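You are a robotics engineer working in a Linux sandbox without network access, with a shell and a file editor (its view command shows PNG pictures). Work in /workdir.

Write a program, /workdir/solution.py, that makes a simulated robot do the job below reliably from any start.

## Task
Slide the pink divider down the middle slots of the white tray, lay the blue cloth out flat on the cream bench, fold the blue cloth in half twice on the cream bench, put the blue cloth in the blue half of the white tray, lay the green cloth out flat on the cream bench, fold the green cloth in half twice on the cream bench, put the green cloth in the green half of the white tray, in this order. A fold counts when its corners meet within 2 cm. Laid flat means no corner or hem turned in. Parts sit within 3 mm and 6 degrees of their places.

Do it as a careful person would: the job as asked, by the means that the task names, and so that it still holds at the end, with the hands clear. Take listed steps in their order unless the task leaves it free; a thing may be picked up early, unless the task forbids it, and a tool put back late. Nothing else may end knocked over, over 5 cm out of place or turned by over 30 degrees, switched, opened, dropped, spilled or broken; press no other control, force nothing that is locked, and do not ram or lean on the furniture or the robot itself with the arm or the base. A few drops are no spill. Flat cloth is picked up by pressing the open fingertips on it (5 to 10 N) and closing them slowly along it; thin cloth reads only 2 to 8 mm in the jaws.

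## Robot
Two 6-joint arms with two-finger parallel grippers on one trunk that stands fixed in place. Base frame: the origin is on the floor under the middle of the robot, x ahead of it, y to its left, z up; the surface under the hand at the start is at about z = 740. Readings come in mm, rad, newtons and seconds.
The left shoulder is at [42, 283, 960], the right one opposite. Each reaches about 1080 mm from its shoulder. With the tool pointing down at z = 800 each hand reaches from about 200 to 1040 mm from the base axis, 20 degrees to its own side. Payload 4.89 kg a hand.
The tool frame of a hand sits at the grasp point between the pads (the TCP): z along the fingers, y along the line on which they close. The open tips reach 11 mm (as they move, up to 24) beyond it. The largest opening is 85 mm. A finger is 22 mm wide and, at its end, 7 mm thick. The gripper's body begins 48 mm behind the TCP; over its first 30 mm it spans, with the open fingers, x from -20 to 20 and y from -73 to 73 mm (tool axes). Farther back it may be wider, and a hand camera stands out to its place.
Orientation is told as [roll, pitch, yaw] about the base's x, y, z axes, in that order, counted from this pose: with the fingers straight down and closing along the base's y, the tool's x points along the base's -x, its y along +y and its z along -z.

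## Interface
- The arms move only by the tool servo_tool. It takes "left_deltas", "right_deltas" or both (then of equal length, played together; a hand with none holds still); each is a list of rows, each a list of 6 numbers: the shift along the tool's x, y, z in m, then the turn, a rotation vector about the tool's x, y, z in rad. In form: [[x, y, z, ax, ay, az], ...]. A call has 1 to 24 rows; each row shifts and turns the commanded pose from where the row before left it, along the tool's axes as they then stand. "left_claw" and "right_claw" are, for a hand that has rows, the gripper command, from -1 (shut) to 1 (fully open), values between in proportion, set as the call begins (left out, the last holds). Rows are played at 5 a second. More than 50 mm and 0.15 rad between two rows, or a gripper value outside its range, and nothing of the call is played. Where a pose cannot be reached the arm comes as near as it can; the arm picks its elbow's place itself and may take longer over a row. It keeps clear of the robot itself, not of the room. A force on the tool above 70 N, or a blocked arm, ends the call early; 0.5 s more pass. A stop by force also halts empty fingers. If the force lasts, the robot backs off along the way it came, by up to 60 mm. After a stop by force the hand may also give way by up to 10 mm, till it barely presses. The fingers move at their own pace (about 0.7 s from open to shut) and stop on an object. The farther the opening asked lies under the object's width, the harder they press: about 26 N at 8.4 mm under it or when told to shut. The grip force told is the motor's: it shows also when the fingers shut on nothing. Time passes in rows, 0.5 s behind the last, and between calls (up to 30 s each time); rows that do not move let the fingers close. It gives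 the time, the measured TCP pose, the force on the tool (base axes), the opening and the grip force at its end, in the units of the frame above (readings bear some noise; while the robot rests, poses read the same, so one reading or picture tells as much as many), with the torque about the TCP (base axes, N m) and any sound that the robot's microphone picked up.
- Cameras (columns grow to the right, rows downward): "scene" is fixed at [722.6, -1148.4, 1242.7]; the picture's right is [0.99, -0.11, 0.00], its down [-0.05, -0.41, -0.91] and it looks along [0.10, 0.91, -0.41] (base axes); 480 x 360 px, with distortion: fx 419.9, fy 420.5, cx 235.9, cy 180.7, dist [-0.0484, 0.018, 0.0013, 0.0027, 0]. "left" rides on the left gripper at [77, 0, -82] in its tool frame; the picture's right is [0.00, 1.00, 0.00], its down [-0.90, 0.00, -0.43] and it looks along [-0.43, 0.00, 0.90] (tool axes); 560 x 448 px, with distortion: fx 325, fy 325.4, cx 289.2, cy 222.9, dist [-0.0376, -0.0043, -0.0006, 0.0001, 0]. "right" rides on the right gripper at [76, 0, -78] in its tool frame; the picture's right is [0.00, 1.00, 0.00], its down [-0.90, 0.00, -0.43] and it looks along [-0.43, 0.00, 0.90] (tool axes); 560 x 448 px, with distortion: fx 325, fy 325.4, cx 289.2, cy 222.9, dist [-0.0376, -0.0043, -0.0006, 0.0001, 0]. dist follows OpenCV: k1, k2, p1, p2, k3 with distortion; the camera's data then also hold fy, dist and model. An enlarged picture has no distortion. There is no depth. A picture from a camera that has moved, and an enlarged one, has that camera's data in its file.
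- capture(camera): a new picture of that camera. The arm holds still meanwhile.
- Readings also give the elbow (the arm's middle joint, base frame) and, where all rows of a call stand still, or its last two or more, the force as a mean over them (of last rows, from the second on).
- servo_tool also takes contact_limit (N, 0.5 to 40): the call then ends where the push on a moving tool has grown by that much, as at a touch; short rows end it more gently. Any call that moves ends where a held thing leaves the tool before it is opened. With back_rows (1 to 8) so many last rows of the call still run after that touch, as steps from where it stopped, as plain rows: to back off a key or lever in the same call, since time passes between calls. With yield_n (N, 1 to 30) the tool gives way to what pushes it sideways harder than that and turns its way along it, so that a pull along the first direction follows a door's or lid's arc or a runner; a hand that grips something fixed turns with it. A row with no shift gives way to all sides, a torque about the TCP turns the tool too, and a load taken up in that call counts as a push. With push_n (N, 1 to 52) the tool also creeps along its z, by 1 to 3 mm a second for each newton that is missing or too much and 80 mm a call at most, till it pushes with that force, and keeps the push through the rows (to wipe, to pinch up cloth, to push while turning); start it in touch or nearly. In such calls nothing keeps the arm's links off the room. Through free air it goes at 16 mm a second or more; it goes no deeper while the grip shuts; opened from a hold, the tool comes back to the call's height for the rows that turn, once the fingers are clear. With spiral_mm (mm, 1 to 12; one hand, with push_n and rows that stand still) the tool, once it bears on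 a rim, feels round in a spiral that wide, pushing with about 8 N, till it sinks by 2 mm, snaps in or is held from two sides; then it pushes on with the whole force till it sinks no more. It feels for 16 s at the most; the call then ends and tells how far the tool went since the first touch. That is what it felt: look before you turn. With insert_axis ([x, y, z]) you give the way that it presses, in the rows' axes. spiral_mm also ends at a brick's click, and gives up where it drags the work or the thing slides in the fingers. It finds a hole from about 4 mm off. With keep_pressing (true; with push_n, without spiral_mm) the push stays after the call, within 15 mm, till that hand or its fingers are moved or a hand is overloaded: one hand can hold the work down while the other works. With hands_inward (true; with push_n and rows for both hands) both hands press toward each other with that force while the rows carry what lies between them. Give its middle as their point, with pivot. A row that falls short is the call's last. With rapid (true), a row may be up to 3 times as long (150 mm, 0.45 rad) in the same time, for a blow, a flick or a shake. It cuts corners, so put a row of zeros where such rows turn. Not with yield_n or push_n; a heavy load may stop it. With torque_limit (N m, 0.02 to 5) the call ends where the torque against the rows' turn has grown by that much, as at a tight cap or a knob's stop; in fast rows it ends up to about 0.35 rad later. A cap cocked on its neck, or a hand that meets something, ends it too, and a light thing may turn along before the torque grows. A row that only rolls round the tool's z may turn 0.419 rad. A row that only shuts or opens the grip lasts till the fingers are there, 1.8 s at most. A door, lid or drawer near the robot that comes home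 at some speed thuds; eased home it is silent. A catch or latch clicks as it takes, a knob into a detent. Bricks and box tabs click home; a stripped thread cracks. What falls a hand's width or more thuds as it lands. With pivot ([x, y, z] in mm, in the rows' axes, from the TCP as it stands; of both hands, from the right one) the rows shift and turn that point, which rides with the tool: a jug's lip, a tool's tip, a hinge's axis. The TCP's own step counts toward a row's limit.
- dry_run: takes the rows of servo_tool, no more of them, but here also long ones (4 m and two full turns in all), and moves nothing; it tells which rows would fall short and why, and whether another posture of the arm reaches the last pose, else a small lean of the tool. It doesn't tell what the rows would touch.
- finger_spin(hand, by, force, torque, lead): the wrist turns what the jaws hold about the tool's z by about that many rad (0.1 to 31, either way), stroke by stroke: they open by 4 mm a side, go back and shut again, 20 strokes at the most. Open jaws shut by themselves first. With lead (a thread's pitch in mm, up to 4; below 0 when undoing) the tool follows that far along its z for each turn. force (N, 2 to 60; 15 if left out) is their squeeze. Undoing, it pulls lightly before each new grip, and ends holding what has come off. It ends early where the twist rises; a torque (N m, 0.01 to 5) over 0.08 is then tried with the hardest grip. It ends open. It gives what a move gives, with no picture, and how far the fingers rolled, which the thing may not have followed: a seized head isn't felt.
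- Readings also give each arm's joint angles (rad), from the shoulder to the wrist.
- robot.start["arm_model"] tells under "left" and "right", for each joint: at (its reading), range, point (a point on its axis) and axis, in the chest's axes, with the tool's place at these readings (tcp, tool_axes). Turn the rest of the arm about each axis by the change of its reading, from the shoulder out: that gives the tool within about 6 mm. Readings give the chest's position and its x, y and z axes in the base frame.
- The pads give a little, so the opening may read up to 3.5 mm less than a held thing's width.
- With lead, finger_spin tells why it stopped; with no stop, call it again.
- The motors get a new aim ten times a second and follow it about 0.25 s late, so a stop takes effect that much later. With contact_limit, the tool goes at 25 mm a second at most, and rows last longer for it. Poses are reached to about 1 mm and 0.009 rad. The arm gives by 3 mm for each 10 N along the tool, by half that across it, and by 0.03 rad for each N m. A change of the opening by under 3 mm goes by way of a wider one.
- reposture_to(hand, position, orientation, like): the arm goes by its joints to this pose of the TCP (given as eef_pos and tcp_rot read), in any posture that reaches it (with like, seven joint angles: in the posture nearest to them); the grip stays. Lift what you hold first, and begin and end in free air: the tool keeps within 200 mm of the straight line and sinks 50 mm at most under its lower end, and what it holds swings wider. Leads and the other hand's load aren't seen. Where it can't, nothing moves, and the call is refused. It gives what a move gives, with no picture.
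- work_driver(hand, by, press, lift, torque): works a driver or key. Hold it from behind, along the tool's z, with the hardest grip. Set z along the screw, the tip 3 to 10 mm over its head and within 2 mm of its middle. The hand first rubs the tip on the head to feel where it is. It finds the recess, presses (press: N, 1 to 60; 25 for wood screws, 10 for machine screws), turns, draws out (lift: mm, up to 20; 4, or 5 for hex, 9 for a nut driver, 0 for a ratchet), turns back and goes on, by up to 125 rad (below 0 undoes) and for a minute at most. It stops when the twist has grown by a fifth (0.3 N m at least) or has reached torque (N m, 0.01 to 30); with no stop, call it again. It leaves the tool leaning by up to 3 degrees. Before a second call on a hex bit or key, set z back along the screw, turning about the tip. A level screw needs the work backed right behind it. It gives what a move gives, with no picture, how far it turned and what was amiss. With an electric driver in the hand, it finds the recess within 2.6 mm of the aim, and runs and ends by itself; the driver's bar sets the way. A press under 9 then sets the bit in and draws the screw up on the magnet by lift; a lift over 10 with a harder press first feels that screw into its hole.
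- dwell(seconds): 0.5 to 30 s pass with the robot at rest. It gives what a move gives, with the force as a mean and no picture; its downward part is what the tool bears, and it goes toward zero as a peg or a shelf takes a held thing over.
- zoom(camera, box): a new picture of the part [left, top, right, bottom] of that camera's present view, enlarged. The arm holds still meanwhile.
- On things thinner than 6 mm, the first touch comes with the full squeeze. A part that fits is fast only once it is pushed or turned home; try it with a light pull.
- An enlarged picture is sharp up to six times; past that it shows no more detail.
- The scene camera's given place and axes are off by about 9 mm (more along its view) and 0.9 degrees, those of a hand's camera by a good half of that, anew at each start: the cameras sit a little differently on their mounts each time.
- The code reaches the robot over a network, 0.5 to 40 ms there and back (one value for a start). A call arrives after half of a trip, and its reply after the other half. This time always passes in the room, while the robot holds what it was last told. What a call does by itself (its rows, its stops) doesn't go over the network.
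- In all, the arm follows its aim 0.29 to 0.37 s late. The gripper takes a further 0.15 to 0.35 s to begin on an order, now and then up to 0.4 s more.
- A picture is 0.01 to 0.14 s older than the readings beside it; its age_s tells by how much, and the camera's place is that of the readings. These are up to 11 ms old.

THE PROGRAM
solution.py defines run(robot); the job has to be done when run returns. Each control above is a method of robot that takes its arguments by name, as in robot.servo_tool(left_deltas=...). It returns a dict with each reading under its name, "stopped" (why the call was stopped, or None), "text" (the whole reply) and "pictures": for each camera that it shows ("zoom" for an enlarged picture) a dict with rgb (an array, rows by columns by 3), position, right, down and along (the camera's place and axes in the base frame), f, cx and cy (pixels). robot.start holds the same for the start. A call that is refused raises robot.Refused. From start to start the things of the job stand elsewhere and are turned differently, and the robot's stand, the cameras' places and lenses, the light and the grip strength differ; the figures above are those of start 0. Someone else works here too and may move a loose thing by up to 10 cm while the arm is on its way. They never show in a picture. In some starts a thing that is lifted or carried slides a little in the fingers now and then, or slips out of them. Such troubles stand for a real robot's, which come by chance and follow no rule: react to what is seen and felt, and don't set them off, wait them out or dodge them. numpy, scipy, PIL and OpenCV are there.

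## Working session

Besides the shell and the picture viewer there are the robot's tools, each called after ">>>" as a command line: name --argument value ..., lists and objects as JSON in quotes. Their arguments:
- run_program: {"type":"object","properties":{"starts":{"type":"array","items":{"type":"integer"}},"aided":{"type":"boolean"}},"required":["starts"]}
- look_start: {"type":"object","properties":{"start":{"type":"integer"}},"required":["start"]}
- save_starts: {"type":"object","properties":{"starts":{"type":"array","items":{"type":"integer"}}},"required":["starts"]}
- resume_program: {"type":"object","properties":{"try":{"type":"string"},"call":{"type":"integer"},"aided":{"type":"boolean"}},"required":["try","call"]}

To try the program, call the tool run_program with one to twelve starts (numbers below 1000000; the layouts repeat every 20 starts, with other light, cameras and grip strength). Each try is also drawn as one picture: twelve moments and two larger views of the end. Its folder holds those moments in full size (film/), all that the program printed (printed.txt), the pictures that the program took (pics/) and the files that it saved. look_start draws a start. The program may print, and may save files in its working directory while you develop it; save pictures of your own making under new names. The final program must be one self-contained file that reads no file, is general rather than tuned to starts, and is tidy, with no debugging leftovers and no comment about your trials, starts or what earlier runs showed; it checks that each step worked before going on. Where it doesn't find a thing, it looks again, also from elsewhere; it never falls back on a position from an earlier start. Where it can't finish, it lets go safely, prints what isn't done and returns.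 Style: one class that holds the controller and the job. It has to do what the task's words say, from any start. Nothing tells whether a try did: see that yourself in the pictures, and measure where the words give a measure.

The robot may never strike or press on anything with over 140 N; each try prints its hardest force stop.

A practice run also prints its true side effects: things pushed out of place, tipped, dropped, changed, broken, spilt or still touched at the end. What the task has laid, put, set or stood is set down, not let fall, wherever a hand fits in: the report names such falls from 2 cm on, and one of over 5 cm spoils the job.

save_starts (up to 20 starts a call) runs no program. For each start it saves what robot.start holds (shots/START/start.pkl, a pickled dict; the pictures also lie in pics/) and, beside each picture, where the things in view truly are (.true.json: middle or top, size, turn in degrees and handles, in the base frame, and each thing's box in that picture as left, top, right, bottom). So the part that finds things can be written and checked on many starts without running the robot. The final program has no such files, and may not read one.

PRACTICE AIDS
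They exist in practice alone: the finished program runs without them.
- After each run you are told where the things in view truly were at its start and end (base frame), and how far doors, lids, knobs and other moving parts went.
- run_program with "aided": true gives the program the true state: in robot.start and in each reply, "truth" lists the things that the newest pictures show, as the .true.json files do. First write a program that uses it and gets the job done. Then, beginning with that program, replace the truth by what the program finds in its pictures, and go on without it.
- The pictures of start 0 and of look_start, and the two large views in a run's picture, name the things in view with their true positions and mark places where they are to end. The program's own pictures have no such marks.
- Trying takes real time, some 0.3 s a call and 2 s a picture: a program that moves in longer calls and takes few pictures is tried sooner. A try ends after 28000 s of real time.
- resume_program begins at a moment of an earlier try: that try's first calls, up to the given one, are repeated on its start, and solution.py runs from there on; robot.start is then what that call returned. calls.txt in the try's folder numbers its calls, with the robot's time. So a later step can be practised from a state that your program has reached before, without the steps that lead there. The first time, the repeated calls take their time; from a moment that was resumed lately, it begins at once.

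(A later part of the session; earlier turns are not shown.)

```bash
cd /workdir; cat dev/see.py
```

```text
    def look(self, hand):
        pic = self.robot.capture(camera=hand)["pictures"][hand]
        other = OTHER[hand]
        return dict(pic, hand=hand, opening=self.opening(hand), balls=self.arm(other, self.pose(other))[2])

    def vantage(self, hand, point, distance, yaw, lean):
        """A pose whose camera sees the point clear of the fingers, leaning toward the arm's base as far as needed."""
        hinge = np.cross(UP, ARM_BASE * [1, SIDE[hand], 1] - point)
        for tilt in np.arange(lean, 60, 5):
            axes = spin(hinge, tilt) @ attitude(yaw, 10)
            pose = point + distance * spin(hinge, tilt) @ UP - axes @ CAMERA, axes
            if self.reaches(hand, pose, 25):
                return pose
        raise RuntimeError(f"the {hand} camera cannot be brought there")

    def watch(self, hand, point, distance=420, yaw=0.0, lean=0.0, height=0.0):
        goals = {h: self.parked(h) for h in HANDS if h not in self.held}
        goals[hand] = self.vantage(hand, self.at(point, height), distance, yaw, lean)
        if self.fault(self.tracks(self.routes(goals))):
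            goals = {hand: goals[hand]}
        self.travel(goals, rest=2, jaws={} if hand in self.held else {hand: OPEN})
        return self.look(hand)

    def camera(self, pic, mount=None):
        mount = self.mount[pic["hand"]] if mount is None else mount
        axes = np.stack([pic["right"], pic["down"], pic["along"]], 1)
        return pic["position"] + axes @ mount[:3], axes @ Rotation.from_rotvec(mount[3:]).as_matrix()

    def project(self, pic, points, mount=None):
        place, axes = self.camera(pic, mount)
        q = (points - place) @ axes
        x, y = np.moveaxis(np.clip(q[..., :2] / np.maximum(q[..., 2:], 1e-3), -1.4, 1.4), -1, 0)
        k1, k2, p1, p2, k3 = pic["dist"]
        r = x * x + y * y
        s = 1 + r * (k1 + r * (k2 + r * k3))
        u = x * s + 2 * p1 * x * y + p2 * (r + 2 * x * x)
        v = y * s + p1 * (r + 2 * y * y) + 2 * p2 * x * y
        return np.stack([pic["f"] * u + pic["cx"], pic["fy"] * v + pic["cy"]], -1)

    def uncovered(self, pic, pixels):
        u, v = pixels.T
        rows, columns = pic["rgb"].shape[:2]
        fingers = (v > pic["cy"] + 15 + pic["opening"] / 4) & (np.abs(u - pic["cx"]) > 1.45 * pic["opening"] - 22)
        return (u > 4) & (u < columns - 5) & (v > 4) & (v < rows - 5) & ~fingers

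    def in_sight(self, pic, points):
        """Which points are within the picture and hidden neither by its own fingers nor by the other arm."""
        place = self.camera(pic)[0]
        rays = (points - place) / np.linalg.norm(points - place, axis=1, keepdims=True)
        balls = pic["balls"][:, :3] - place
        misses = (balls ** 2).sum(1) - np.maximum(rays @ balls.T, 0) ** 2 > (pic["balls"][:, 3] + 4) ** 2
        return self.uncovered(pic, self.project(pic, points)) & misses.all(1)

    def plan_view(self, pic, height=1.0, step=1):
        """The picture as a map of the plane this high above the bench, rows along x and columns along y."""
        x, y = np.mgrid[:MAP_SHAPE[0]:step, :MAP_SHAPE[1]:step]
        uv = self.project(pic, np.stack([x, y, 0 * x], -1) + self.at(MAP_ORIGIN, height)).astype(np.float32)
        return cv2.remap(pic["rgb"], uv[..., 0], uv[..., 1], cv2.INTER_LINEAR)

    def blobs(self, mask, step=1, least=500):
        contours = cv2.findContours(mask.astype(np.uint8), cv2.RETR_EXTERNAL, cv2.CHAIN_APPROX_NONE)[0]
        rings = [(c[:, 0, ::-1] * step + MAP_ORIGIN).astype(np.float32) for c in contours]
        return sorted((r for r in rings if cv2.contourArea(r) > least), key=cv2.contourArea, reverse=True)

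    def search(self, near=None):
        """Pictures from one place after another, beginning where the thing was last seen."""
        spots = [(630, -260, 0), (630, 220, 0), (700, -30, 60), (800, -450, 40), (800, 400, -40), (520, -250, 0), (520, 250, 0)]
        for x, y, yaw in ([] if near is None else [(*near[:2], 0)]) + spots:
            free = [h for h in HANDS if h not in self.held] or HANDS
            try:
                yield self.watch(max(free, key=lambda h: SIDE[h] * y), (x, y), 470, yaw)
            except RuntimeError:
                continue

    def spot_tray(self, pic):
        """Rough tray (x, y, z, heading, patch offset, patch half sizes) from its blue and green floor patches."""
        view = self.plan_view(pic, TRAY_FLOOR, 2)
        patches = {}
        for colour in ("blue", "green"):
            boxes = [(cv2.minAreaRect(r), cv2.contourArea(r)) for r in self.blobs(colour_mask(view, colour), 2, 14000)]
            patches[colour] = [box for box, size in boxes if size > 0.88 * np.prod(box[1]) and max(box[1]) < 185]
        for blue in patches["blue"]:
            for green in patches["green"]:
                between = np.subtract(green[0], blue[0])
                if 165 < np.linalg.norm(between) < 220:
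                    return np.r_[blue[0] + between / 2, self.bench + TRAY_FLOOR, wrap(green[2], 90, heading(between)), 97, 80, 80]
        return None

    def patch_rims(self, tray):
        """Points along the rims of both floor patches, with their outward normals."""
        offset, a, b = tray[4:]
        run = np.linspace(-0.9, 0.9, 15)
        rims = [(c + s * a, k * b, s, 0) for c in (-offset, offset) for s in (-1, 1) for k in run]
        rims += [(c + k * a, s * b, 0, s) for c in (-offset, offset) for s in (-1, 1) for k in run]
        axes = spin(UP, tray[3])[:, :2]
        return np.array(rims)[:, :2] @ axes.T + tray[:3], np.array(rims)[:, 2:] @ axes.T

    def patch_edges(self, pic, tray, span):
        """Where the picture shows the rims within so many pixels: places, normals and which of them count."""
        points, outward = self.patch_rims(tray)
        uv = self.project(pic, points)
        normals = (self.project(pic, points + np.cross(UP, outward)) - uv)[:, ::-1] * [1, -1]
        normals *= np.sign((normals * (self.project(pic, points + outward) - uv)).sum(1, keepdims=True))
        normals /= np.linalg.norm(normals, axis=1, keepdims=True) + 1e-9
        sight = self.camera(pic)[0] - points
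        floor, rim = ((points + sight * h / sight[:, 2:] - tray[:3]) @ spin(UP, tray[3]) for h in (0, TRAY_WALL + 2))
        good = (np.abs(rim[:, :2]) < TRAY_HALF - 7).all(1) & self.in_sight(pic, points)
        if self.tray is not None:
            good &= (1.6 * rim[:, 0] - 0.6 * floor[:, 0]) * np.sign(floor[:, 0]) > 8
        if "blue" in self.done:
            good &= floor[:, 0] > 0
        steps = np.arange(-span, span + 0.01, 0.25)
        probes = uv[:, None] + steps[:, None] * normals[:, None]
        rgb = cv2.GaussianBlur(pic["rgb"].astype(np.float32), (0, 0), 1.0)
        pale = rgb[..., 0] if span < 3 else 150 * rgb[..., 0] / (rgb.max(2) + 5)
        slope = 4 * np.gradient(map_coordinates(pale, [probes[..., 1], probes[..., 0]], order=3, mode="nearest"), axis=1)
        best = np.clip(slope.argmax(1), 1, len(steps) - 2)
        before, peak, after = (slope[np.arange(len(best)), best + k] for k in (-1, 0, 1))
        shift = 0.5 * (before - after) / (before - 2 * peak + after - 1e-9)
        return uv + (steps[best] + shift / 4)[:, None] * normals, normals, good & (peak > 5) & (np.abs(shift) < 1)

    def fit_tray(self, pics, tray, calibrate=False):
        """Fit the tray to the pictures, and with calibrate also the camera mounts. Tells whether it fits well."""
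        free = np.arange(19) if calibrate else np.array([0, 1, 3])
        scale = np.r_[np.ones(7), np.tile([5, 5, 5, 0.01, 0.01, 0.01], 2)]
        state = np.r_[tray, self.mount["left"], self.mount["right"]]

        def errors(values):
            state[free] = values
            points = self.patch_rims(state[:7])[0]
            self.mount = {"left": state[7:13].copy(), "right": state[13:].copy()}
            misses = [((self.project(pic, points) - uv) * normals).sum(1)[good] for pic, (uv, normals, good) in zip(pics, edges)]
            return np.concatenate(misses + [0.3 * state[7:] / scale[7:]])

        for span in (24, 10, 4, 2):
            edges = [self.patch_edges(pic, state[:7], span) for pic in pics]
            left = errors(least_squares(errors, state[free], loss="soft_l1", f_scale=0.3, x_scale=scale[free]).x)[:-12]
        self.dbg = len(left), np.percentile(np.abs(left), 75)
        if len(left) < 25 or np.percentile(np.abs(left), 75) > (0.4 if calibrate else 1.0):
            return False
        self.tray = state[:7].copy()
        return True

    def calibrate(self):
        """Find the tray and learn from it how the hand cameras sit and how high the bench is."""
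        for pic in self.search():
            tray = self.spot_tray(pic)
            if tray is None:
                continue
            near = "left" if tray[1] > 0 else "right"
            along = wrap(tray[3] + 90, 180, -60 * SIDE[near])
            views = [(OTHER[near], 400, 80 * SIDE[near], 25), (OTHER[near], 300, 0, 30), (OTHER[near], 330, 130 * SIDE[near], 30),
                     (near, 330, 70 * SIDE[near], 25), (near, 230, 0, -15), (near, 270, along, 0)]
            pics = [pic]
            for hand, *view in views:
                try:
                    pics.append(self.watch(hand, tray, *view))
                except RuntimeError:
                    continue
            if self.fit_tray(pics, tray, calibrate=True):
                self.bench = self.tray[2] - TRAY_FLOOR
                return
            self.mount = {hand: np.zeros(6) for hand in HANDS}
        raise RuntimeError("the tray was not found")

    def find_tray(self, hand):
        """Bring the tray's place up to date, also if it has been moved."""
        for distance in (300, 450, 520):
            pic = self.watch(hand, self.tray, distance, wrap(self.tray[3] + 90, 180, -60 * SIDE[hand]))
            if self.fit_tray([pic], self.tray):
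                return
            tray = self.spot_tray(pic)
            if tray is not None and self.fit_tray([pic], np.r_[tray[:4], self.tray[4:]]):
                return
        raise RuntimeError("the tray was lost from sight")

    def tray_ring(self, margin=0.0):
        return rectangle(self.tray, self.tray[3], TRAY_HALF + margin)

    def note_bench(self, pic):
        """Add the part of the bench top that this picture shows to the map of it."""
        view = cv2.GaussianBlur(self.plan_view(pic, 0, 4), (0, 0), 0.8).astype(float)
        cells = np.argwhere(np.ones(view.shape[:2])) * 4 + MAP_ORIGIN
        seen = self.in_sight(pic, np.c_[cells, np.full(len(cells), self.bench)]).reshape(view.shape[:2])
        r, g, b = np.moveaxis(np.log(view + 4), 2, 0)
        warm, red = (r + g) / 2 - b, r - g
        below = np.linalg.norm(cells - self.camera(pic)[0][:2], axis=1).reshape(seen.shape) < 220
        plain = seen & below & (np.abs(red) < 0.25) & (warm > 0) & (view.max(2) < 245)
        cream = seen & (np.abs(warm - np.median(warm[plain])) < 0.45 * np.median(warm[plain])) & (np.abs(red - np.median(red[plain])) < 0.07)
        for ring in self.blobs(cv2.morphologyEx(cream.astype(np.uint8), cv2.MORPH_OPEN, np.ones((5, 5))), 4)[:1]:
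            paint(self.top, ring, 1)

    def room(self, name, metric=cv2.DIST_L2):
        """A map of the distance to the bench's edge, the tray and every thing but the named one."""
        free = self.top.copy()
        for ring in [self.tray_ring()] + [ring for other, ring in self.things.items() if other != name]:
            paint(free, ring, 0)
        return cv2.distanceTransform(free, metric, 3)

    def work_spot(self, name, half_depth=165, half_width=165):
        """The middle of a free patch of the bench, as nearly of this size as can be, that both hands can work on."""
        x, y = np.indices(MAP_SHAPE) + MAP_ORIGIN[:, None, None]
        remote = np.hypot(x - 590, 0.6 * y)
        room = minimum_filter1d(self.room(name, cv2.DIST_C), 2 * (half_width - half_depth) + 1, axis=1)
        merit = np.minimum(room, half_depth) - 0.03 * remote - np.maximum(remote - 70, 0)
        return self.at(np.unravel_index(merit.argmax(), MAP_SHAPE) + MAP_ORIGIN)

    def survey(self):
        """Map the bench top and the cloths on it."""
        for hand, spot in (("right", (540, -130)), ("left", (540, 200)), ("left", (730, 220))):
            pic = self.watch(hand, spot, 470)
            self.note_bench(pic)
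            for colour in COLOURS:
                with suppress(RuntimeError):
                    ring = self.outline(pic, colour)
                    self.things[colour] = max(ring, self.things.get(colour, ring), key=area)
        for ring in [self.tray_ring(), *self.things.values()]:
            paint(self.top, ring, 1)
        cells = cv2.findNonZero(self.top)
        paint(self.top, cv2.convexHull(cells)[:, 0, ::-1] + MAP_ORIGIN, 1)

    def outline(self, pic, colour):
        """The cloth's outline on the bench, anticlockwise, a point for each millimetre."""
        mask = colour_mask(self.plan_view(pic), colour).astype(np.uint8)
        paint(mask, self.tray_ring(), 0)
        rings = self.blobs(cv2.morphologyEx(mask, cv2.MORPH_CLOSE, np.ones((3, 3))), least=2500)
        if not rings:
            raise RuntimeError(f"the {colour} cloth is not in sight")
        ring = gaussian_filter1d(rings[0].astype(float), 1.0, axis=0, mode="wrap")
        ring = np.vstack([ring, ring[:1]])[::int(np.sign(cv2.contourArea(rings[0], True)))]
        run = np.r_[0, np.cumsum(np.linalg.norm(np.diff(ring, axis=0), axis=1))]
        marks = np.arange(0, run[-1], 1.0)
        return np.c_[np.interp(marks, run, ring[:, 0]), np.interp(marks, run, ring[:, 1]), np.full(len(marks), self.bench)]

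    def shade(self, pic, points):
        """The logarithm of the brightness with which the picture shows these points."""
        u, v = self.project(pic, np.array(points)).T
        return np.log(map_coordinates(cv2.GaussianBlur(pic["rgb"].sum(2, np.float32), (0, 0), 0.8), [v, u], order=1, mode="nearest") + 10)

    def corners(self, pic, ring):
        """The points of the outline, each with a doubt that is low if it is square, sharp, smooth and flush with the bench."""
        back, ahead = np.roll(ring, 12, 0) - ring, np.roll(ring, -12, 0) - ring
        angles = (heading(back.T) - heading(ahead.T)) % 360
        seen = self.in_sight(pic, ring)
        found = []
        for i in np.flatnonzero((angles == minimum_filter1d(angles, 31, mode="wrap")) & (angles < 165)):
            sides = [fit_line(ring.take(i + sign * np.arange(5, 30), 0, mode="wrap")) for sign in (1, -1)]
            a, b = sides[0][1], sides[1][1]
            angle = (heading(b) - heading(a)) % 360
            if angle > 165 or not seen.take(range(i - 24, i + 25), mode="wrap").all():
                continue
            blunt = np.linalg.norm(crossing(*sides) - ring[i])
            point = crossing(*sides) if blunt < 4 else ring[i]
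            near, far = (self.shade(pic, [point + run * edge + side * np.cross(edge, UP) for run in range(5, 36, 3) for side, edge in ((out, a), (-out, b))])
                         for out in (5, 22))
            ruffle = self.shade(pic, [point + u * a + v * b for u in range(6, 30, 3) for v in range(6, 42 - u, 3)]).std()
            flaws = np.array([(angle - 87) / (10 if angle > 87 else 14), np.clip(blunt - 2, 0, 6) / 2, max(side[2] for side in sides) / 0.8,
                              max(np.mean(far - near), 0) / 0.12, ruffle / 0.12])
            found.append(Corner(flaws @ flaws, point, way(heading(a) + angle / 2 + 180), a, b, flaws))
        return sorted(found, key=lambda corner: corner.doubt)

    def extremes(self, ring):
        """The indices of the outline's four outermost points."""
        box = cv2.boxPoints(cv2.minAreaRect(ring[:, :2].astype(np.float32)))
        return np.sort((ring[:, :2] @ np.array([unit(box[k] - box[k - 1]) + unit(box[k] - box[k - 3]) for k in range(4)]).T).argmax(0))

    def quad(self, ring):
        """The four corners of the quadrangle that fits the outline, and how far the two are apart at most."""
        marks = self.extremes(ring)
        spans = np.diff(np.r_[marks, marks[0] + len(ring)])
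        if spans.min() < 40:
            return ring[marks], np.inf
        sides = [fit_line(ring.take(np.arange(i + n // 8, i + n - n // 8), 0, mode="wrap")) for i, n in zip(marks, spans)]
        corners = np.array([crossing(sides[k - 1], sides[k]) for k in range(4)])
        rim = np.vstack([np.linspace(corners[k - 1], corners[k], 150) for k in range(4)])
        distances = np.linalg.norm(ring[:, None] - rim, axis=2)
        return corners, max(distances.min(0).max(), distances.min(1).max())

    def find_cloth(self, colour):
        """A picture of the whole cloth and its outline in it."""
        near = self.things[colour].mean(0) if colour in self.things else None
        for pic in self.search(near):
            with suppress(RuntimeError):
                ring = self.outline(pic, colour)
                if not self.in_sight(pic, ring).all() or np.linalg.norm(ring.mean(0)[:2] - pic["position"][:2]) > 70:
                    pic = next(self.search((ring.min(0) + ring.max(0)) / 2))
                    ring = self.outline(pic, colour)
                self.things[colour] = ring
                return pic, ring
        raise RuntimeError(f"the {colour} cloth was not found")
```

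```bash
cd /workdir; cat dev/cloth.py
```

```text
    def pressing(self, grips, gap, height=0.0):
        return {hand: (self.at(point, touching(axes, gap) + height), axes) for hand, (point, axes) in grips.items()}

    def press(self, grips, gap, force):
        self.move(self.pressing(grips, gap, 14), jaws=dict.fromkeys(grips, gap), speed=100)
        self.move(self.pressing(grips, gap), contact_limit=force)
        self.set_jaws(dict.fromkeys(grips, gap), rest=2, push_n=force)

    def pinch(self, grips, gap):
        """Press the open fingertips on the cloth and close them along it. Tells whether all have caught some."""
        self.press(grips, gap, PINCH_FORCE)
        self.set_jaws(dict.fromkeys(grips, 4.5), rest=3, push_n=PINCH_FORCE)
        self.set_jaws(dict.fromkeys(grips, 0), rest=3)
        self.held.update(dict.fromkeys(grips, "cloth"))
        self.note(f"pinched {gap}", grips)
        return min(map(self.opening, grips)) > CLOTH_IN_JAWS

    def carry(self, stages, **options):
        if not self.play(stages, **options) or min(map(self.opening, stages[0])) < CLOTH_IN_JAWS:
            self.note("lost", stages[0])
            raise RuntimeError("the cloth slipped from the fingers")

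    def let_go(self, hands, width=30):
        self.set_jaws(dict.fromkeys(hands, width), rest=2)
        self.held = {hand: thing for hand, thing in self.held.items() if hand not in hands}
        self.move({hand: (self.at(self.tip(hand), max(self.tip(hand)[2] - self.bench, 75)), None) for hand in hands})

    def put_down(self, colour):
        """Lower onto the bench whatever the hands may still hold of the cloth, and let go."""
        for hand in sorted(self.held, key=self.opening):
            if len(self.held) == 1 and self.tip(hand)[2] > self.bench + 45:
                with suppress(RuntimeError):
                    self.trail(colour, hand)
                self.travel({hand: (self.at(self.tip(hand) if self.tip(hand)[2] < self.bench + 45 else self.work_spot(colour), 20), self.axes(hand))})
            self.let_go([hand])

    def corner_grip(self, corner, inset=None):
        return corner.point - (inset or CORNER_INSET) * corner.beak, attitude(heading(-corner.beak))

    def pinch_corner(self, colour, hand, corner):
        """Look at the corner from close by, and pinch up a ridge along its diagonal."""
        for more in (0, 4, 8):
            gap = CORNER_GAP + 2 * more
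            self.travel(self.pressing({hand: self.corner_grip(corner)}, gap, 80), jaws={hand: gap}, rest=2)
            pic = self.look(hand)
            ring = self.outline(pic, colour)
            near = [c for c in self.corners(pic, ring) if np.linalg.norm(c.point - corner.point) < 35 and c.beak @ corner.beak > 0.7]
            if not near:
                break
            self.log(" corner", hand, near[0].point[:2], round(near[0].doubt, 1), np.array(near[0].dbg), "moved", near[0].point[:2] - corner.point[:2], "TRUE", self.true_corner(colour, near[0].point))
            corner = near[0] if self.playable([{hand: self.pose(hand)}, {hand: self.corner_grip(near[0])}]) else corner
            if self.pinch({hand: self.corner_grip(corner, CORNER_INSET + more)}, gap):
                return
            self.rise([hand], 20)
            self.let_go([hand])
        raise RuntimeError("the corner could not be picked up")

    def hoisted(self, hand, point, height, axes):
        """The pose this high above the point, or as much nearer to the arm's own side as it has to be."""
        points = np.linspace(self.at(point, height), self.at([580, 300 * SIDE[hand]], height), 40)
        return next((p for p in points if self.arm(hand, (p, axes))[0] > 20), points[-1]), axes

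    def trail(self, colour, hand):
        """Let the cloth hang from one hand, then draw it out along the bench: its far end is one of its corners."""
        onward = way(90 * SIDE[hand])
        middle = self.work_spot(colour, 125, 270)
        axes = attitude(heading(-onward))
        self.travel({OTHER[hand]: self.parked(OTHER[hand])})
        self.carry([{hand: self.hoisted(hand, self.things[colour].mean(0), 395, self.axes(hand))}], ease=True)
        self.carry([{hand: pose} for pose in self.routes({hand: self.hoisted(hand, middle - 230 * onward, 395, axes)})[hand]], ease=True, rest=2)
        self.carry([{hand: self.hoisted(hand, middle + run * onward, height, axes)} for run, height in ((-160, 310), (130, 45), (220, 15))], speed=180)

    def hem_doubt(self, ring, corner, end):
        """How unlike a hem that lies open the outline is from this corner toward that point."""
        chord = end - corner.point
        length = np.linalg.norm(chord)
        sign, edge = max((1, corner.ahead), (-1, corner.back), key=lambda side: side[1] @ chord)
        first = np.linalg.norm(ring - corner.point, axis=1).argmin()
        bulges = (ring.take(first + sign * np.arange(int(0.7 * length) + 1), 0, mode="wrap") - corner.point) @ np.cross(chord, UP) * sign / length
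        return (wrap(heading(edge) - heading(chord)) / 14) ** 2 + (bulges.max() / 10) ** 2 + (bulges.min() / 18) ** 2 + (max(abs(length - 255) - 25, 0) / 10) ** 2

    def hanging(self, middle, height, width, forward, turn=0.0):
        """Both hands with the cloth between them; the held corners point apart and, by forward, along x."""
        return {hand: (self.at(middle, height) + SIDE[hand] * width / 2 * way(90 + turn), attitude(heading([-forward, -SIDE[hand]]) + turn))
                for hand in HANDS}

    def lifting(self, grips, spot):
        """The stages that take two grips up to hang the cloth over the spot, and which way its corners then point."""
        line = grips["left"][0] - grips["right"][0]
        width, turn = np.linalg.norm(line[:2]) - 6, wrap(heading(line) - 90)
        forward = np.sign(sum(axes[:, 0] for _, axes in grips.values()) @ way(turn))
        halfway = (grips["left"][0] - line / 2 + spot) / 2
        return [self.pressing(grips, 0, 50), self.hanging(halfway, 200, width, forward, 0.6 * turn), self.hanging(spot, 315, width, forward)], forward

    def take_hem(self, colour, pic, ring, spot):
        """Pinch both ends of a hem, if one lies open."""
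        choices = []
        for left, right in permutations(self.corners(pic, ring), 2):
            doubt = (left.doubt + right.doubt + self.hem_doubt(ring, left, right.point) + self.hem_doubt(ring, right, left.point)) / 2
            if doubt < 11 and self.playable(self.lifting({"left": self.corner_grip(left), "right": self.corner_grip(right)}, spot)[0]):
                choices.append((doubt - (left.point - right.point)[1] / 400, {"left": left, "right": right}))
        if not choices:
            return False
        ends = min(choices, key=lambda choice: choice[0])[1]
        self.log(" hem", np.array([c[0] for c in choices]))
        first, second = sorted(ends, key=lambda hand: -ends[hand].doubt)
        self.pinch_corner(colour, first, ends[first])
        slack = 18 * unit(ends[second].point - ends[first].point)
        self.carry([{first: (self.tip(first) + 15 * UP, None)}, {first: (self.tip(first) + 25 * UP + slack, None)}], speed=80)
        self.pinch_corner(colour, second, ends[second])
        return True

    def take_first_corner(self, colour, pic, ring):
        choices = [(np.sqrt(c.doubt) + self.dice.uniform(0, 0.7) - SIDE[hand] * (c.point[1] + 150) / 400, hand, c)
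                   for c in self.corners(pic, ring) for hand in HANDS if self.reaches(hand, self.corner_grip(c), 25)]
        if not choices:
            raise RuntimeError("no corner is within reach")
        _, hand, corner = min(choices, key=lambda choice: choice[0])
        self.pinch_corner(colour, hand, corner)
        self.trail(colour, hand)

    def take_shoulder(self, colour, spot):
        """The free hand takes the drawn-out cloth at a shoulder, where the next corner is or has been tucked in."""
        holder, = self.held
        hand, held = OTHER[holder], self.at(self.tip(holder) + CORNER_INSET * self.axes(holder)[:, 0])
        pic = self.watch(hand, held - 230 * self.axes(holder)[:, 0], 400, 60 * SIDE[holder])
        ring = self.things[colour] = self.outline(pic, colour)
        choices = []
        self.show(colour, "next")
        for corner in self.corners(pic, ring):
            distance, hem_doubt = np.linalg.norm(corner.point - held), self.hem_doubt(ring, corner, held)
            fine = distance > 150 and self.playable(self.lifting({holder: self.pose(holder), hand: self.corner_grip(corner)}, spot)[0])
            self.log("   cand", corner.point[:2], round(distance), round(hem_doubt, 1), round(corner.doubt, 1), np.array(corner.dbg), self.true_corner(colour, corner.point), fine)
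            if fine and hem_doubt < 16 and corner.beak @ self.axes(holder)[:, 0] > -0.85:
                choices.append((np.sqrt(corner.doubt) + hem_doubt / 2, corner))
        if not choices:
            raise RuntimeError("no second corner shows")
        self.pinch_corner(colour, hand, min(choices, key=lambda choice: choice[0])[1])

    def spread(self, spot):
        """Lift the cloth by the two held corners, pull it taut between them, and draw it out on the bench."""
        def draw(*path, **options):
            self.carry([self.hanging(spot + forward * run * way(0), height, width, forward) for run, height in path], **options)

        stages, forward = self.lifting({hand: self.pose(hand) for hand in HANDS}, spot)
        self.carry(stages, ease=True)
        self.move(self.hanging(spot, 315, 350, forward), speed=12, contact_limit=2)
        width = np.linalg.norm(self.tip("left") - self.tip("right")) - 6
        self.note(f"taut {width:.0f} True {forward}"); self.scene(self.at(spot, 180), 400); self.sides("hung")
        if SHAKE:
            self.servo({hand: [[*(self.axes(hand).T @ way(0) * step), 0, 0, 0] for step in (0.06, -0.12, 0.12, -0.12, 0.12, -0.12, 0.06, 0, 0, 0, 0, 0, 0)] for hand in HANDS}, rapid=True)
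            self.note("shaken"); self.sides("shaken")
        if BRUSH:
            for sign in (1, -1):
                draw((-135 * sign, 300), (-30 * sign, 130), (135 * sign, 130), (135 * sign, 300), rest=2)
                self.sides(f"brush{sign}")
        draw((-135, 315), ease=True, rest=2)
        draw((-125, 270), (90, 30), (125, 8), speed=130)

    def unpinch(self):
        """Open the fingers while they press, so that they smooth out the ridges they made."""
        grips = {hand: (self.tip(hand) - 3 * self.axes(hand)[:, 0], self.axes(hand)) for hand in HANDS}
        self.move(self.pressing(grips, 0, 1), speed=25)
        self.set_jaws(dict.fromkeys(HANDS, 0), rest=2, push_n=4)
        self.note("pressed")
        self.move({hand: (self.tip(hand) + 7 * self.axes(hand)[:, 0] - 2.5 * UP, None) for hand in HANDS}, jaws=dict.fromkeys(HANDS, CORNER_GAP), speed=30, rest=3)
        self.note("unpinched")
        self.held = {}
        self.rise(HANDS, 60)

    def open_out(self, colour, pic, ring):
        spot = self.work_spot(colour)
        if not self.take_hem(colour, pic, ring, spot):
            self.take_first_corner(colour, pic, ring)
            self.take_shoulder(colour, spot)
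        self.spread(spot)
        self.unpinch()

    def pull_flat(self, colour, ring):
        """Press on two opposite corners and draw them apart, then the other two."""
        tips, room = ring[self.extremes(ring)], self.room(colour)
        astray = self.work_spot(colour) - tips.mean(0)
        half = np.sqrt(0.5) * np.linalg.norm(tips - np.roll(tips, 1, 0), axis=1).max()
        for a, b in sorted(zip(tips[:2], tips[2:]), key=lambda ends: -np.linalg.norm(ends[0] - ends[1])):
            ends = dict(zip(HANDS, (a, b) if a[1] > b[1] else (b, a)))
            outward = {hand: unit(ends[hand] - ends[OTHER[hand]]) for hand in HANDS}
            grips = {hand: (ends[hand] - 20 * outward[hand], attitude(wrap(heading(outward[hand]), 180, -20 * SIDE[hand]))) for hand in HANDS}
            slack = np.clip(half - np.linalg.norm(a - b) / 2, 0, 20) + 3
            strokes = {hand: min(np.clip(slack + astray @ outward[hand], 0, 2 * slack), read(room, grips[hand][0]) - 12) for hand in HANDS}
            if min(strokes.values()) < 0:
                continue
            self.travel(self.pressing(grips, 0, 40), jaws=dict.fromkeys(HANDS, 0))
            self.press(grips, 0, 6)
            self.move({hand: (self.tip(hand) + strokes[hand] * outward[hand], None) for hand in HANDS}, speed=25, push_n=6)
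            self.note(f"pulled {slack:.0f}")
            self.rise(HANDS, 40)

    def flat_corners(self, ring):
        """The corners of the cloth if it lies open and flat."""
        corners, misfit = self.quad(ring)
        sides = np.linalg.norm(corners - np.roll(corners, 1, 0), axis=1)
        diagonals = np.linalg.norm(corners[:2] - corners[2:], axis=1)
        self.log("quad", sides, diagonals, round(misfit, 1), round(np.sqrt(area(ring))))
        return corners if misfit < 7 and sides.min() > 0.85 * LONGEST_HEM and np.ptp(sides) < 11 and np.ptp(diagonals) < 14 else None

    def flatten(self, colour):
        pulls = 0
        for _ in range(6):
            pic, ring = self.find_cloth(colour)
            self.show(colour, "look")
            flat = self.flat_corners(ring)
            if flat is not None:
                return flat
            try:
                if pulls < 2 and area(ring) > (0.8 * LONGEST_HEM) ** 2 and self.quad(ring)[1] < 35 - 26 * pulls:
                    pulls += 1
                    self.pull_flat(colour, ring)
                else:
                    pulls = 0
                    self.open_out(colour, pic, ring)
            except RuntimeError as trouble:
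                self.log("TROUBLE", repr(trouble))
                self.put_down(colour)
        self.flat_corners(self.find_cloth(colour)[1]); self.show(colour, "look")
        raise RuntimeError(f"the {colour} cloth would not lie flat")
```

```bash
cd /workdir; cat dev/div.py dev/harness.py dev/mk.sh dev/f4.py dev/f5.py
```

```text
    def pink_extremes(self, pic):
        """Directions in the picture, and how far the pink region reaches in each where nothing cuts it off."""
        mask = colour_mask(cv2.resize(pic["rgb"], None, fx=2, fy=2, interpolation=cv2.INTER_CUBIC), "pink").astype(np.uint8)
        contours = cv2.findContours(cv2.morphologyEx(mask, cv2.MORPH_OPEN, np.ones((3, 3))), cv2.RETR_EXTERNAL, cv2.CHAIN_APPROX_NONE)[0]
        areas = [cv2.contourArea(c) for c in contours]
        if max(areas, default=0) < 500:
            return np.zeros((0, 2)), np.zeros(0)
        points = np.vstack([c[:, 0] for c, size in zip(contours, areas) if size > 0.1 * max(areas)]) / 2 - 0.25
        directions = np.array([way(a)[:2] for a in range(0, 360, 5)])
        outermost = points[(points @ directions.T).argmax(0)]
        free = self.uncovered(pic, outermost)
        return directions[free], (outermost * directions).sum(1)[free]

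    def fit_divider(self, pics, centre, axes, slack):
        """Fit the divider's pose to its silhouettes; slack is the leeway along (mm) and about (degrees) its own axes."""
        extremes = [self.pink_extremes(pic) for pic in pics]

        def pose(values):
            change = values[:6] * slack
            return centre + axes @ change[:3], axes @ Rotation.from_rotvec(np.radians(change[3:])).as_matrix()

        def errors(values):
            middle, turn = pose(values)
            corners = middle + BOX * DIVIDER_HALF @ turn.T
            misses = [(self.project(pic, corners) @ directions.T).max(0) - reach - values[6] for pic, (directions, reach) in zip(pics, extremes)]
            return np.concatenate(misses + [2 * values])

        values = least_squares(errors, np.zeros(7), loss="soft_l1").x
        values = least_squares(errors, values, loss="cauchy", f_scale=0.8).x
        left = np.abs(errors(values)[:-7])
        return *pose(values), np.median(left) if len(left) > 20 else np.inf

    def find_divider(self, near=None):
        for pic in self.search(near):
            rings = self.blobs(colour_mask(self.plan_view(pic, 25, 2), "pink"), 2)
            if not rings:
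                continue
            middle, size, turn = cv2.minAreaRect(rings[0])
            turn += 90 * (size[1] > size[0])
            hand = "left" if middle[1] > 100 else "right"
            across = wrap(turn + 90, 180, -20 * SIDE[hand])
            pics = [self.watch(hand, middle, 290, across, 35), self.watch(hand, middle, 270, across)]
            standing = self.fit_divider(pics, self.at(middle, 28.5), spin(UP, turn), [30, 30, 3, 1, 1, 15])
            lying = self.fit_divider(pics, self.at(middle, 4), spin(UP, turn) @ spin([1, 0, 0], 90), [30, 30, 10, 15, 5, 15])
            centre, axes, misfit = lying if lying[2] < 0.7 * standing[2] else standing
            self.log("divider", centre, heading(axes[:, 0]), axes[2] * 57.3, standing[2], lying[2])
            if misfit < 1.5:
                return centre, axes
        raise RuntimeError("the divider was not found")

    def slot(self):
        return self.tray[:3] + DIVIDER_HALF[2] * UP, spin(UP, self.tray[3] + 90)

    def divider_grip(self, centre, axes):
        """The most upright grip on the top edge that reaches both the standing divider and the slots."""
        seat, seat_axes = self.slot()
        choices = []
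        for hand, flip, turn, pitch, lean in product(HANDS, (0, 180), (0, 180), (0, 15, -15, 28, -28, 40, -40), (0, 3, -3, 6, -6)):
            tilt = spin(axes[:, 0], lean) @ axes
            grip = centre - 17 * axes[:, 2] + 20 * tilt[:, 2], tilt @ attitude(flip, pitch)
            goal = seat + 50 * UP, seat_axes @ spin(UP, turn) @ attitude(flip, pitch)
            if all(self.reaches(hand, pose) for pose in (grip, (grip[0] + 45 * UP, grip[1]), goal)):
                rolls = sum(abs(self.arm(hand, pose)[1] + 40 * SIDE[hand]) for pose in (grip, goal))
                choices.append((abs(pitch) + 10 * abs(lean) + rolls / 20, hand, grip, tilt, turn))
        if not choices:
            raise RuntimeError("the divider is out of reach")
        return min(choices, key=lambda choice: choice[0])[1:]

    def take_divider(self, centre, axes):
        """Grip and lift the divider. Gives the hand, the divider's pose in it, and its turn in the slots."""
        hand, (point, tool), leaning, turn = self.divider_grip(centre, axes)
        self.travel({hand: (point + 45 * UP, tool)}, jaws={hand: 50}, rest=2)
        moved = self.fit_divider([self.look(hand)], centre, axes, [4, 4, 0.1, 0.1, 0.1, 2])
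        self.log("moved", moved[0] - centre, moved[2])
        if np.linalg.norm(moved[0] - centre) > 5 or moved[2] > 4:
            return None
        if not self.move({hand: (point, tool)}, contact_limit=8):
            self.move({hand: (point + 45 * UP, tool)})
            return None
        self.set_jaws({hand: 0}, rest=1)
        tip, tool = self.pose(hand)
        length, thickness = unit(tool.T @ leaning[:, 0] * [1, 0, 1]), np.round(tool.T @ leaning[:, 1])
        self.held[hand] = "divider"
        self.move({hand: (tip + 45 * UP, None)}, speed=80)
        return hand, (tool.T @ (centre - tip) * [1, 0, 1], np.c_[length, thickness, np.cross(length, thickness)]), turn

    def placing(self, hold, centre, axes):
        """The hand's pose that brings the held divider to this pose."""
        tool = axes @ hold[1].T
        return centre - tool @ hold[0], tool

    def check_hold(self, hand, hold, turn):
        """Show the divider to the other camera. Gives its pose in the hand, or None if it is gone."""
        spot = self.at([600, 170 * SIDE[hand]], 130)
        facing = heading(spot - ARM_BASE * [1, -SIDE[hand], 1])
        shown = self.placing(hold, spot, spin(UP, wrap(facing + 90, 180, self.tray[3] + 90 + turn)))
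        self.travel({hand: shown}, ease=True)
        if self.opening(hand) < 3:
            return None
        pic = self.watch(OTHER[hand], spot, 290, facing, 58, 130)
        tip, tool = self.pose(hand)
        centre, axes, misfit = self.fit_divider([pic], tip + tool @ hold[0], tool @ hold[1], [10, 0.3, 10, 0.1, 10, 0.3])
        seen = tool.T @ (centre - tip), tool.T @ axes
        self.log("in hand", seen[0] - hold[0], Rotation.from_matrix(hold[1].T @ seen[1]).as_rotvec() * 57.3, misfit, centre, self.robot.truth.get("pink divider"))
        slipped = np.linalg.norm(seen[0] - hold[0]) > 2.2 or Rotation.from_matrix(hold[1].T @ seen[1]).magnitude() > 0.016
        return seen if slipped and misfit < 1.5 else hold

    def slide_in(self, hand, hold, turn, aside):
        """One lower corner into its slot and against the wall, then the other, then down. Tells whether it is home."""
        def pose(height, along=0.0, tilt=0.0):
            seat, axes = self.slot()
            axes = axes @ spin(UP, turn)
            corner = DIVIDER_HALF * [1, 0, -1]
            tilted = axes @ spin([0, 1, 0], tilt)
            return self.placing(hold, seat + axes @ (corner + [along, aside, height]) - tilted @ corner, tilted)

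        self.travel({hand: pose(TRAY_WALL + 30, -2, 5)}, ease=True, rest=2)
        if not self.fit_tray([self.look(hand)], self.tray):
            self.find_tray(hand)
            return False
        self.log("tray", self.tray * 10)
        self.move({hand: pose(TRAY_WALL + 5, -2, 5)}, rest=1)
        steps = [[pose(TRAY_WALL - 9, -2, 5)], [pose(TRAY_WALL - 9, 2, 5), pose(TRAY_WALL - 9, 2)], [pose(20, 1), pose(-4, 1)]]
        for path in steps:
            ok = self.move({hand: path}, contact_limit=8)
            self.note("step", [hand]); self.log(self.tip(hand) - path[-1][0], Rotation.from_matrix(self.axes(hand) @ path[-1][1].T).as_rotvec() * 57.3)
            if not ok:
                break
        if self.tip(hand)[2] - pose(0)[0][2] < 5:
            return True
        self.move({hand: (self.tip(hand) + 45 * UP, None)}, speed=80)
        return False

    def insert_divider(self):
        near = None
        for _ in range(6):
            centre, axes = self.find_divider(near)
            seat, seat_axes = self.slot()
            if np.linalg.norm(centre - seat) < 4 and abs(axes[:, 1] @ seat_axes[:, 1]) > 0.997:
                return
            near = centre
            taken = self.take_divider(centre, axes)
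            if taken is None:
                continue
            hand, hold, turn = taken
            for aside in (0, 0, 1.5, -1.5, 3, -3):
                hold = self.check_hold(hand, hold, turn)
                if hold is None or self.slide_in(hand, hold, turn, aside):
                    break
            self.set_jaws({hand: 40}, rest=1)
            del self.held[hand]
            self.move({hand: (self.tip(hand) + 50 * UP, None)})
            self.find_tray(hand)
            near = self.tray
        raise RuntimeError("the divider would not go into its slots")


import time, os, re, pickle
np.set_printoptions(precision=1, suppress=True, linewidth=220)
class Spy:
    def __init__(s, robot):
        s.r = robot; s.start = robot.start; s.Refused = robot.Refused; s.n = 0; s.t0 = time.time(); s.truth = {}; s.eat(robot.start)
        s.f = open("log.txt", "w"); s.rec = open("rec.pkl", "wb")
    def eat(s, r):
        for t in r.get("truth") or []: s.truth[t["name"]] = t
        if "time_s" in r: s.t = r["time_s"]
    def __getattr__(s, name):
        def call(**kw):
            r = getattr(s.r, name)(**kw); s.n += 1; s.eat(r)
            pickle.dump((s.n, name, kw, {k: v for k, v in r.items() if k != "pictures"}, {c: dict(p, rgb=None) for c, p in r.get("pictures", {}).items()}), s.rec); s.rec.flush()
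            return r
        return call
class Dev(Job):
    def __init__(s, robot):
        super().__init__(Spy(robot))
        m = re.search(r"start(\d+)", os.getcwd()); s.no = int(m.group(1)) if m else 0
        s.sc = robot.start.get("pictures", {}).get("scene")
    def log(s, *a):
        print(f"[{s.robot.n} {s.robot.t:.0f}s w{time.time()-s.robot.t0:.0f}]", *a, file=s.robot.f, flush=True)
    def note(s, tag="", hands=HANDS):
        r = s.state
        s.log(tag, *[f"{h[0]}:{s.tip(h)} F{np.array(r.get(h+'_mean force', r[h+'_ft_force']))} w{r[h+'_gripper_width']} g{r[h+'_grip_force']}" for h in hands], (r["stopped"] or "")[:90])
    def own(s, colour):
        t = s.robot.truth.get(colour + " cloth")
        return None if t is None else np.array(t["own_corners"])
    def show(s, colour, tag=""):
        t = s.robot.truth.get(colour + " cloth")
        if t:
            c = s.own(colour); s.log("  TRUE", tag, c.astype(int).tolist(), t["lies_open"], t["top_z"], np.linalg.norm(c - np.roll(c, -1, 0), axis=1))
    def true_corner(s, colour, p):
        c = s.own(colour)
        if c is None: return ""
        d = np.linalg.norm(c[:, :2] - p[:2], axis=1); return f"c{d.argmin()}:{d.min():.0f}"
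    def sides(s, tag, colour=None):
        c = s.own(colour or s.col)
        if c is not None: s.log("*" + tag, np.round(np.linalg.norm(c[:2] - c[2:], axis=1)).astype(int))
    col = "blue"
    def resume(s, d):
        s.mount, s.tray, s.bench = pickle.load(open(f"/workdir/runs/{d}/cal.pkl", "rb")); s.top = (cv2.imread(f"/workdir/runs/{d}/top.png", 0) > 0).astype(np.uint8)
        s.k = int(re.search(r"/(\d+)_start", os.getcwd()).group(1))
    def quick(s):
        f = f"/workdir/cals/{s.no}.pkl"
        s.calibrate(); pickle.dump((s.mount, s.tray, s.bench), open("cal.pkl", "wb"))
        t = s.robot.truth["pink divider"]; s.things["stand"] = rectangle(np.array(t["centre"]), t["yaw"], np.array([89, 25]))
        s.survey(); cv2.imwrite("top.png", s.top * 255)
    def scene(s, p, size=400):
        if s.sc is None: s.sc = s.robot.capture(camera="scene")["pictures"]["scene"]
        c = s.sc
        d = np.array(p) - c["position"]; z = d @ c["along"]
        u, v = c["cx"] + c["f"] * (d @ c["right"]) / z, c["cy"] + c["f"] * (d @ c["down"]) / z
        r = c["f"] * size / 2 / z
        try: s.robot.zoom(camera="scene", box=[int(x) for x in (max(0, u - r * 1.25), max(0, v - r), min(480, u + r * 1.25), min(360, v + r))])
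        except s.robot.Refused as e: s.log("zoom refused", e)
def run(robot):
    import traceback
    s = Dev(robot)
    try: main(s)
    except Exception as e: s.log("CRASH", " < ".join(f"{f.name}:{f.lineno}" for f in traceback.extract_tb(e.__traceback__)[::-1]), repr(e))
#!/bin/bash
cd /workdir; cat dev/core.py dev/see.py $(ls dev/div.py dev/cloth.py 2>/dev/null) dev/harness.py $1 > solution.py; python3 -m py_compile solution.py; date
def main(s):
    global PINCH_FORCE, CORNER_GAP, CORNER_INSET, SHAKE, BRUSH
    s.quick(); k = s.no
    s.dice = np.random.default_rng(k)
    PINCH_FORCE = 10; CORNER_GAP, CORNER_INSET = 44, 31; SHAKE, BRUSH = ((0, 1), (1, 1), (1, 0), (1, 1))[k % 4]
    s.flatten("blue")
def main(s):
    s.resume("025_start8"); k = s.k - 26; col = "blue"; ci = 2
    pic, ring = s.find_cloth(col); s.show(col, "look"); c = s.own(col)
    tips = ring[s.extremes(ring)]; v = tips[np.linalg.norm(tips - c[ci], axis=1).argmin()]; s.log(v, tips)
    inward = unit(tips.mean(0) - v) if k != 2 else unit([-1, -0.1, 0]); h = "right"; R = attitude(wrap(heading(inward), 180, 20))
    if k in (0, 2):
        g = {h: (v + 30 * unit(tips.mean(0) - v), R if k == 0 else attitude(90))}
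        s.travel(s.pressing(g, 0, 40), jaws={h: 0}); s.press(g, 0, 6)
        for i in range(4):
            s.move({h: (s.tip(h) + 20 * inward, None)}, speed=40, push_n=6 if k == 0 else 2); s.note("drag", [h]); s.log(s.own(col)[ci]); s.scene(s.tip(h), 150)
        s.rise([h], 60)
    else:
        g = {h: (v + 45 * inward, R)}
        s.travel(s.pressing(g, 40, 40), jaws={h: 40}); s.pinch(g, 40)
        for d in (50 * UP, 50 * UP + 20 * inward, -70 * UP + 40 * inward, 60 * inward):
            s.move({h: (s.tip(h) + d, None)}, speed=80); s.note("drag", [h]); s.log(s.own(col)[ci]); s.scene(s.tip(h) - 20 * UP, 180)
        s.let_go([h])
    s.find_cloth(col); s.show(col, "look")
```

```bash
cd /workdir; cat dev/plans.py dev/sheet.py dev/brief.py dev/ed.py dev/last.sh dev/e11.py; ls runs | tail -30; cat runs/026_start8/log.txt; nproc; free -g
```

```text
import sys, glob, re; sys.path.insert(0, '/workdir/dev')
from replay import *
from sheet import sheet
def crop(j, p, col, size=400, own=True):
    v = j.plan_view(p)[:, :, ::-1].copy(); t = p["truth"].get(col + " cloth")
    m = S.colour_mask(v[:, :, ::-1], col)
    if t:
        c = np.array(t["own_corners"])[:, :2]; mid = (np.array(t["corners"])[:, :2].min(0) + np.array(t["corners"])[:, :2].max(0)) / 2
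        for i, q in enumerate(c): 
            u = tuple(np.round(q - S.MAP_ORIGIN)[::-1].astype(int).tolist()); cv2.circle(v, u, 2, (0, 0, 255), -1); cv2.putText(v, str(i), u, 0, 0.7 * size / 400, (0, 0, 255), 2 if size > 300 else 1)
    else:
        try: r = j.outline(p, col); mid = (r.min(0) + r.max(0))[:2] / 2
        except RuntimeError: mid = j.tray[:2] + (96 if col == "green" else -96) * S.way(j.tray[3])[:2]
    return cv2.getRectSubPix(v, (size, size), tuple((mid - S.MAP_ORIGIN)[::-1].tolist()))
if __name__ == "__main__":
    ims = []
    for d in sorted(glob.glob(f"/workdir/runs/{sys.argv[1]}"), key=lambda d: int(d.split("start")[1])):
        j, pics = load(d); P = {p["n"]: p for p in pics}; col = "blue"
        for l in open(d + "/log.txt"):
            if "*green" in l: col = "green"
            m = re.match(r"\[(\d+) .*TRUE (%s)" % sys.argv[2], l)
            if m and int(m.group(1)) in P:
                im = crop(j, P[int(m.group(1))], col, int(sys.argv[5]) if len(sys.argv) > 5 else 400); im = cv2.resize(im, (400, 400), interpolation=cv2.INTER_CUBIC); cv2.putText(im, f"s{d.split('start')[1]} #{m.group(1)} {m.group(2)}", (3, 24), 0, 0.9, (0, 255, 255), 2); ims.append(im)
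    w = int(sys.argv[4]); sheet(ims, "/workdir/view/s.png", int(sys.argv[3]), w, w)
import sys, cv2, numpy as np, os
def sheet(files, out, cols=3, w=560, h=448):
    ims = []
    for f in files:
        im = cv2.imread(f) if isinstance(f, str) else f
        k = min(w / im.shape[1], h / im.shape[0]); im = cv2.resize(im, None, fx=k, fy=k, interpolation=cv2.INTER_AREA if k < 1 else cv2.INTER_CUBIC)
        c = np.zeros((h, w, 3), np.uint8); c[:im.shape[0], :im.shape[1]] = im[:h, :w]
        if isinstance(f, str): cv2.putText(c, os.path.basename(f)[:-4], (3, 14), 0, 0.5, (0, 0, 255), 1, cv2.LINE_AA)
        ims.append(c)
    while len(ims) % cols: ims.append(ims[0] * 0)
    cv2.imwrite(out, np.vstack([np.hstack(ims[i:i + cols]) for i in range(0, len(ims), cols)]))
if __name__ == "__main__":
    cols, w = int(sys.argv[1]), int(sys.argv[2])
    sheet(sys.argv[3:], "/workdir/view/s.png", cols, w, int(w * 0.8))
import sys, glob, re
for d in sorted(glob.glob(f"/workdir/runs/{sys.argv[1]}_*"), key=lambda d: int(d.split("start")[1])):
    out = []
    for l in open(d + "/log.txt"):
        m = re.match(r"\[(\d+) (\d+)s w(\d+)\] (.*)", l.rstrip())
        if not m: continue
        n, t, w, l = m.groups()
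        if l.startswith("  TRUE"): out.append(f"#{n}:{l.split()[1]}={re.search(r']] ([0-9.]+) ([0-9]+)', l).group(1)}")
        elif l.startswith(" corner"): out.append(l.split()[1][0] + l.split("TRUE")[1].strip())
        elif l.startswith("pinched"): out.append("w" + "/".join(re.findall(r" w([0-9.]+)", l)))
        elif l.startswith("taut"): out.append("[" + " ".join(l.split()[1:4]).replace("True", "hem").replace("False", "diag").replace(".0", "") + "]")
        elif l.startswith("quad"): out.append("q" + l.split()[-2])
        elif l.startswith("pulled"): out.append("pull" + l.split()[1])
        elif l.startswith(("TROUBLE", "CRASH")): out.append("!" + (l[:150] if l[0] == "C" and "would not" not in l else l.split("(", 1)[1][:40]))
        elif l.startswith("*"): out.append(l)
    print(d.split("_")[-1], f"{t}s w{w}:", " ".join(out))
import re
def edit(name, *pairs):
    p = f"/workdir/dev/{name}.py"; s = open(p).read()
    for a, b in zip(pairs[::2], pairs[1::2]):
        assert s.count(a) == 1, (s.count(a), a); s = s.replace(a, b)
    open(p, "w").write(s)
def method(name, meth, text):
    p = f"/workdir/dev/{name}.py"; s = open(p).read()
    m = re.search(r"^    def %s\(.*?(?=^    def |\Z)" % meth, s, re.S | re.M); assert m, meth
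    open(p, "w").write(s[:m.start()] + (text.strip("\n") + "\n\n" if text else "") + s[m.end():])
#!/bin/bash
# usage: last.sh cols width [grep] -> logs of newest batch and a sheet
cd /workdir; n=$(ls runs | tail -1 | cut -d_ -f1); date
for d in runs/${n}_*; do echo "== $d"; grep -E "${3:-.}" $d/log.txt | cut -c1-${4:-230}; done
python3 dev/sheet.py ${1:-4} ${2:-400} $(ls runs/${n}_*/pics/*.png | grep -v /000_)
def tilt(R, d, deg):
    return spin(np.cross(UP, d), deg) @ R
def crease(s, spots, d, half, gap, col, force=7, t=40):
    s.pinch(spots, gap=gap, force=force)
    P = lambda u, z, a: {h: (s.at(np.array([p[0], p[1], 0]) + d * u, z), tilt(R, d, a)) for h, (p, R) in spots.items()}
    cat = lambda *ps: {h: [p[h] for p in ps] for h in spots}
    s.move(cat(P(0, half + 12, 0), P(-70, half + 12, 0)), speed=120, rest=2); s.note("hung", spots); s.show(col)
    m = np.mean([p for p, R in spots.values()], 0); s.scene(s.at(m[:2] - 70 * d[:2], 70), 260)
    s.move(cat(P(-55, half - 10, 5), P(-10, half * 0.5, 20), P(45, 25, t), P(70, 9, t)), speed=100); s.note("laid", spots); s.show(col)
    s.scene(s.at(m, 20), 260)
    s.set_jaws({h: 12 for h in spots}, rest=1)
    s.move(cat(P(95, 16, t), P(105, 70, t)), speed=100); s.show(col, "released")
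def run(robot):
    s = Ex(robot); col = "blue"; s.show(col, "start")
    park = {"left": ([520, 230, 900], attitude(-30)), "right": ([520, -330, 900], attitude(30))}
    s.move({"left": ([600, 100, 850], attitude(-90)), "right": ([600, -200, 850], attitude(90))})
    crease(s, {"left": ([600, 38], attitude(-90)), "right": ([598, -148], attitude(90))}, way(180), 136, 44, col)
    s.over("right", [610, -50], h=300, more={"left": ([500, 300, 1000], attitude())}); s.show(col, "fold 1"); c = s.own(col)
    m = (c[0] + c[1]) / 2 - [66, 0, 0]
    crease(s, {"right": (m[:2], attitude())}, way(-90), 136, 60, col)
    s.over("right", [610, -50], h=250); s.show(col, "fold 2"); c = s.own(col)
    s.scene(s.at(m, 20), 200)
    m = (c[0] + c[1]) / 2 + [-66, -130 + 25, 0]
    s.pinch({"right": (m[:2] + [0, 15], attitude())}, gap=60)
    s.move({"right": (s.tip("right") + [0, 60, 160], None)}, speed=100, rest=2); s.note("up"); s.show(col); s.scene(s.tip("right") - UP * 70, 240); s.look("right")
021_start123
022_start0
022_start1
022_start2
022_start3
023_start0
023_start1
023_start2
023_start3
023_start4
023_start6
024_start0
024_start1
024_start2
024_start3
024_start4
024_start5
024_start6
024_start7
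025_start0
025_start1
025_start2
025_start4
025_start6
025_start7
025_start8
025_start9
026_start8
027_start8
028_start8
[4 173s w9]   TRUE look [[506, 26, 743], [598, -227, 741], [750, -142, 758], [763, 87, 741]] 0.78 762.0 [269.2 175.  230.  264.1]
[4 173s w9] [ 778.3 -171.4  739.8] [[ 599.2 -223.5  739.8]
 [ 778.3 -171.4  739.8]
 [ 752.8   92.7  739.8]
 [ 508.3   24.8  739.8]]
[9 180s w35] drag r:[ 740.8 -139.8  742.1] F[ 0.6 -0.4  5.8] w0.2 g13.1 
[9 180s w35] [ 737. -125.  742.]
[12 181s w45] drag r:[ 725.2 -126.6  742. ] F[ 1.  -0.4  6.5] w0.2 g12.4 
[12 181s w45] [ 721. -112.  742.]
[14 182s w52] drag r:[ 710.3 -113.5  742.1] F[ 0.9 -1.1  7. ] w0.2 g13.2 
[14 182s w52] [706. -99. 742.]
[16 184s w59] drag r:[694.  -99.9 742.1] F[ 0.9 -0.9  5.1] w0.2 g12.9 
[16 184s w59] [690. -85. 742.]
[20 187s w67]   TRUE look [[492, 50, 743], [580, -203, 741], [690, -89, 756], [757, 90, 741]] 0.68 781.0 [267.9 159.1 191.7 268. ]
2
               total        used        free      shared  buff/cache   available
Mem:               3           0           3           0           0           3
Swap:              0           0           0
```

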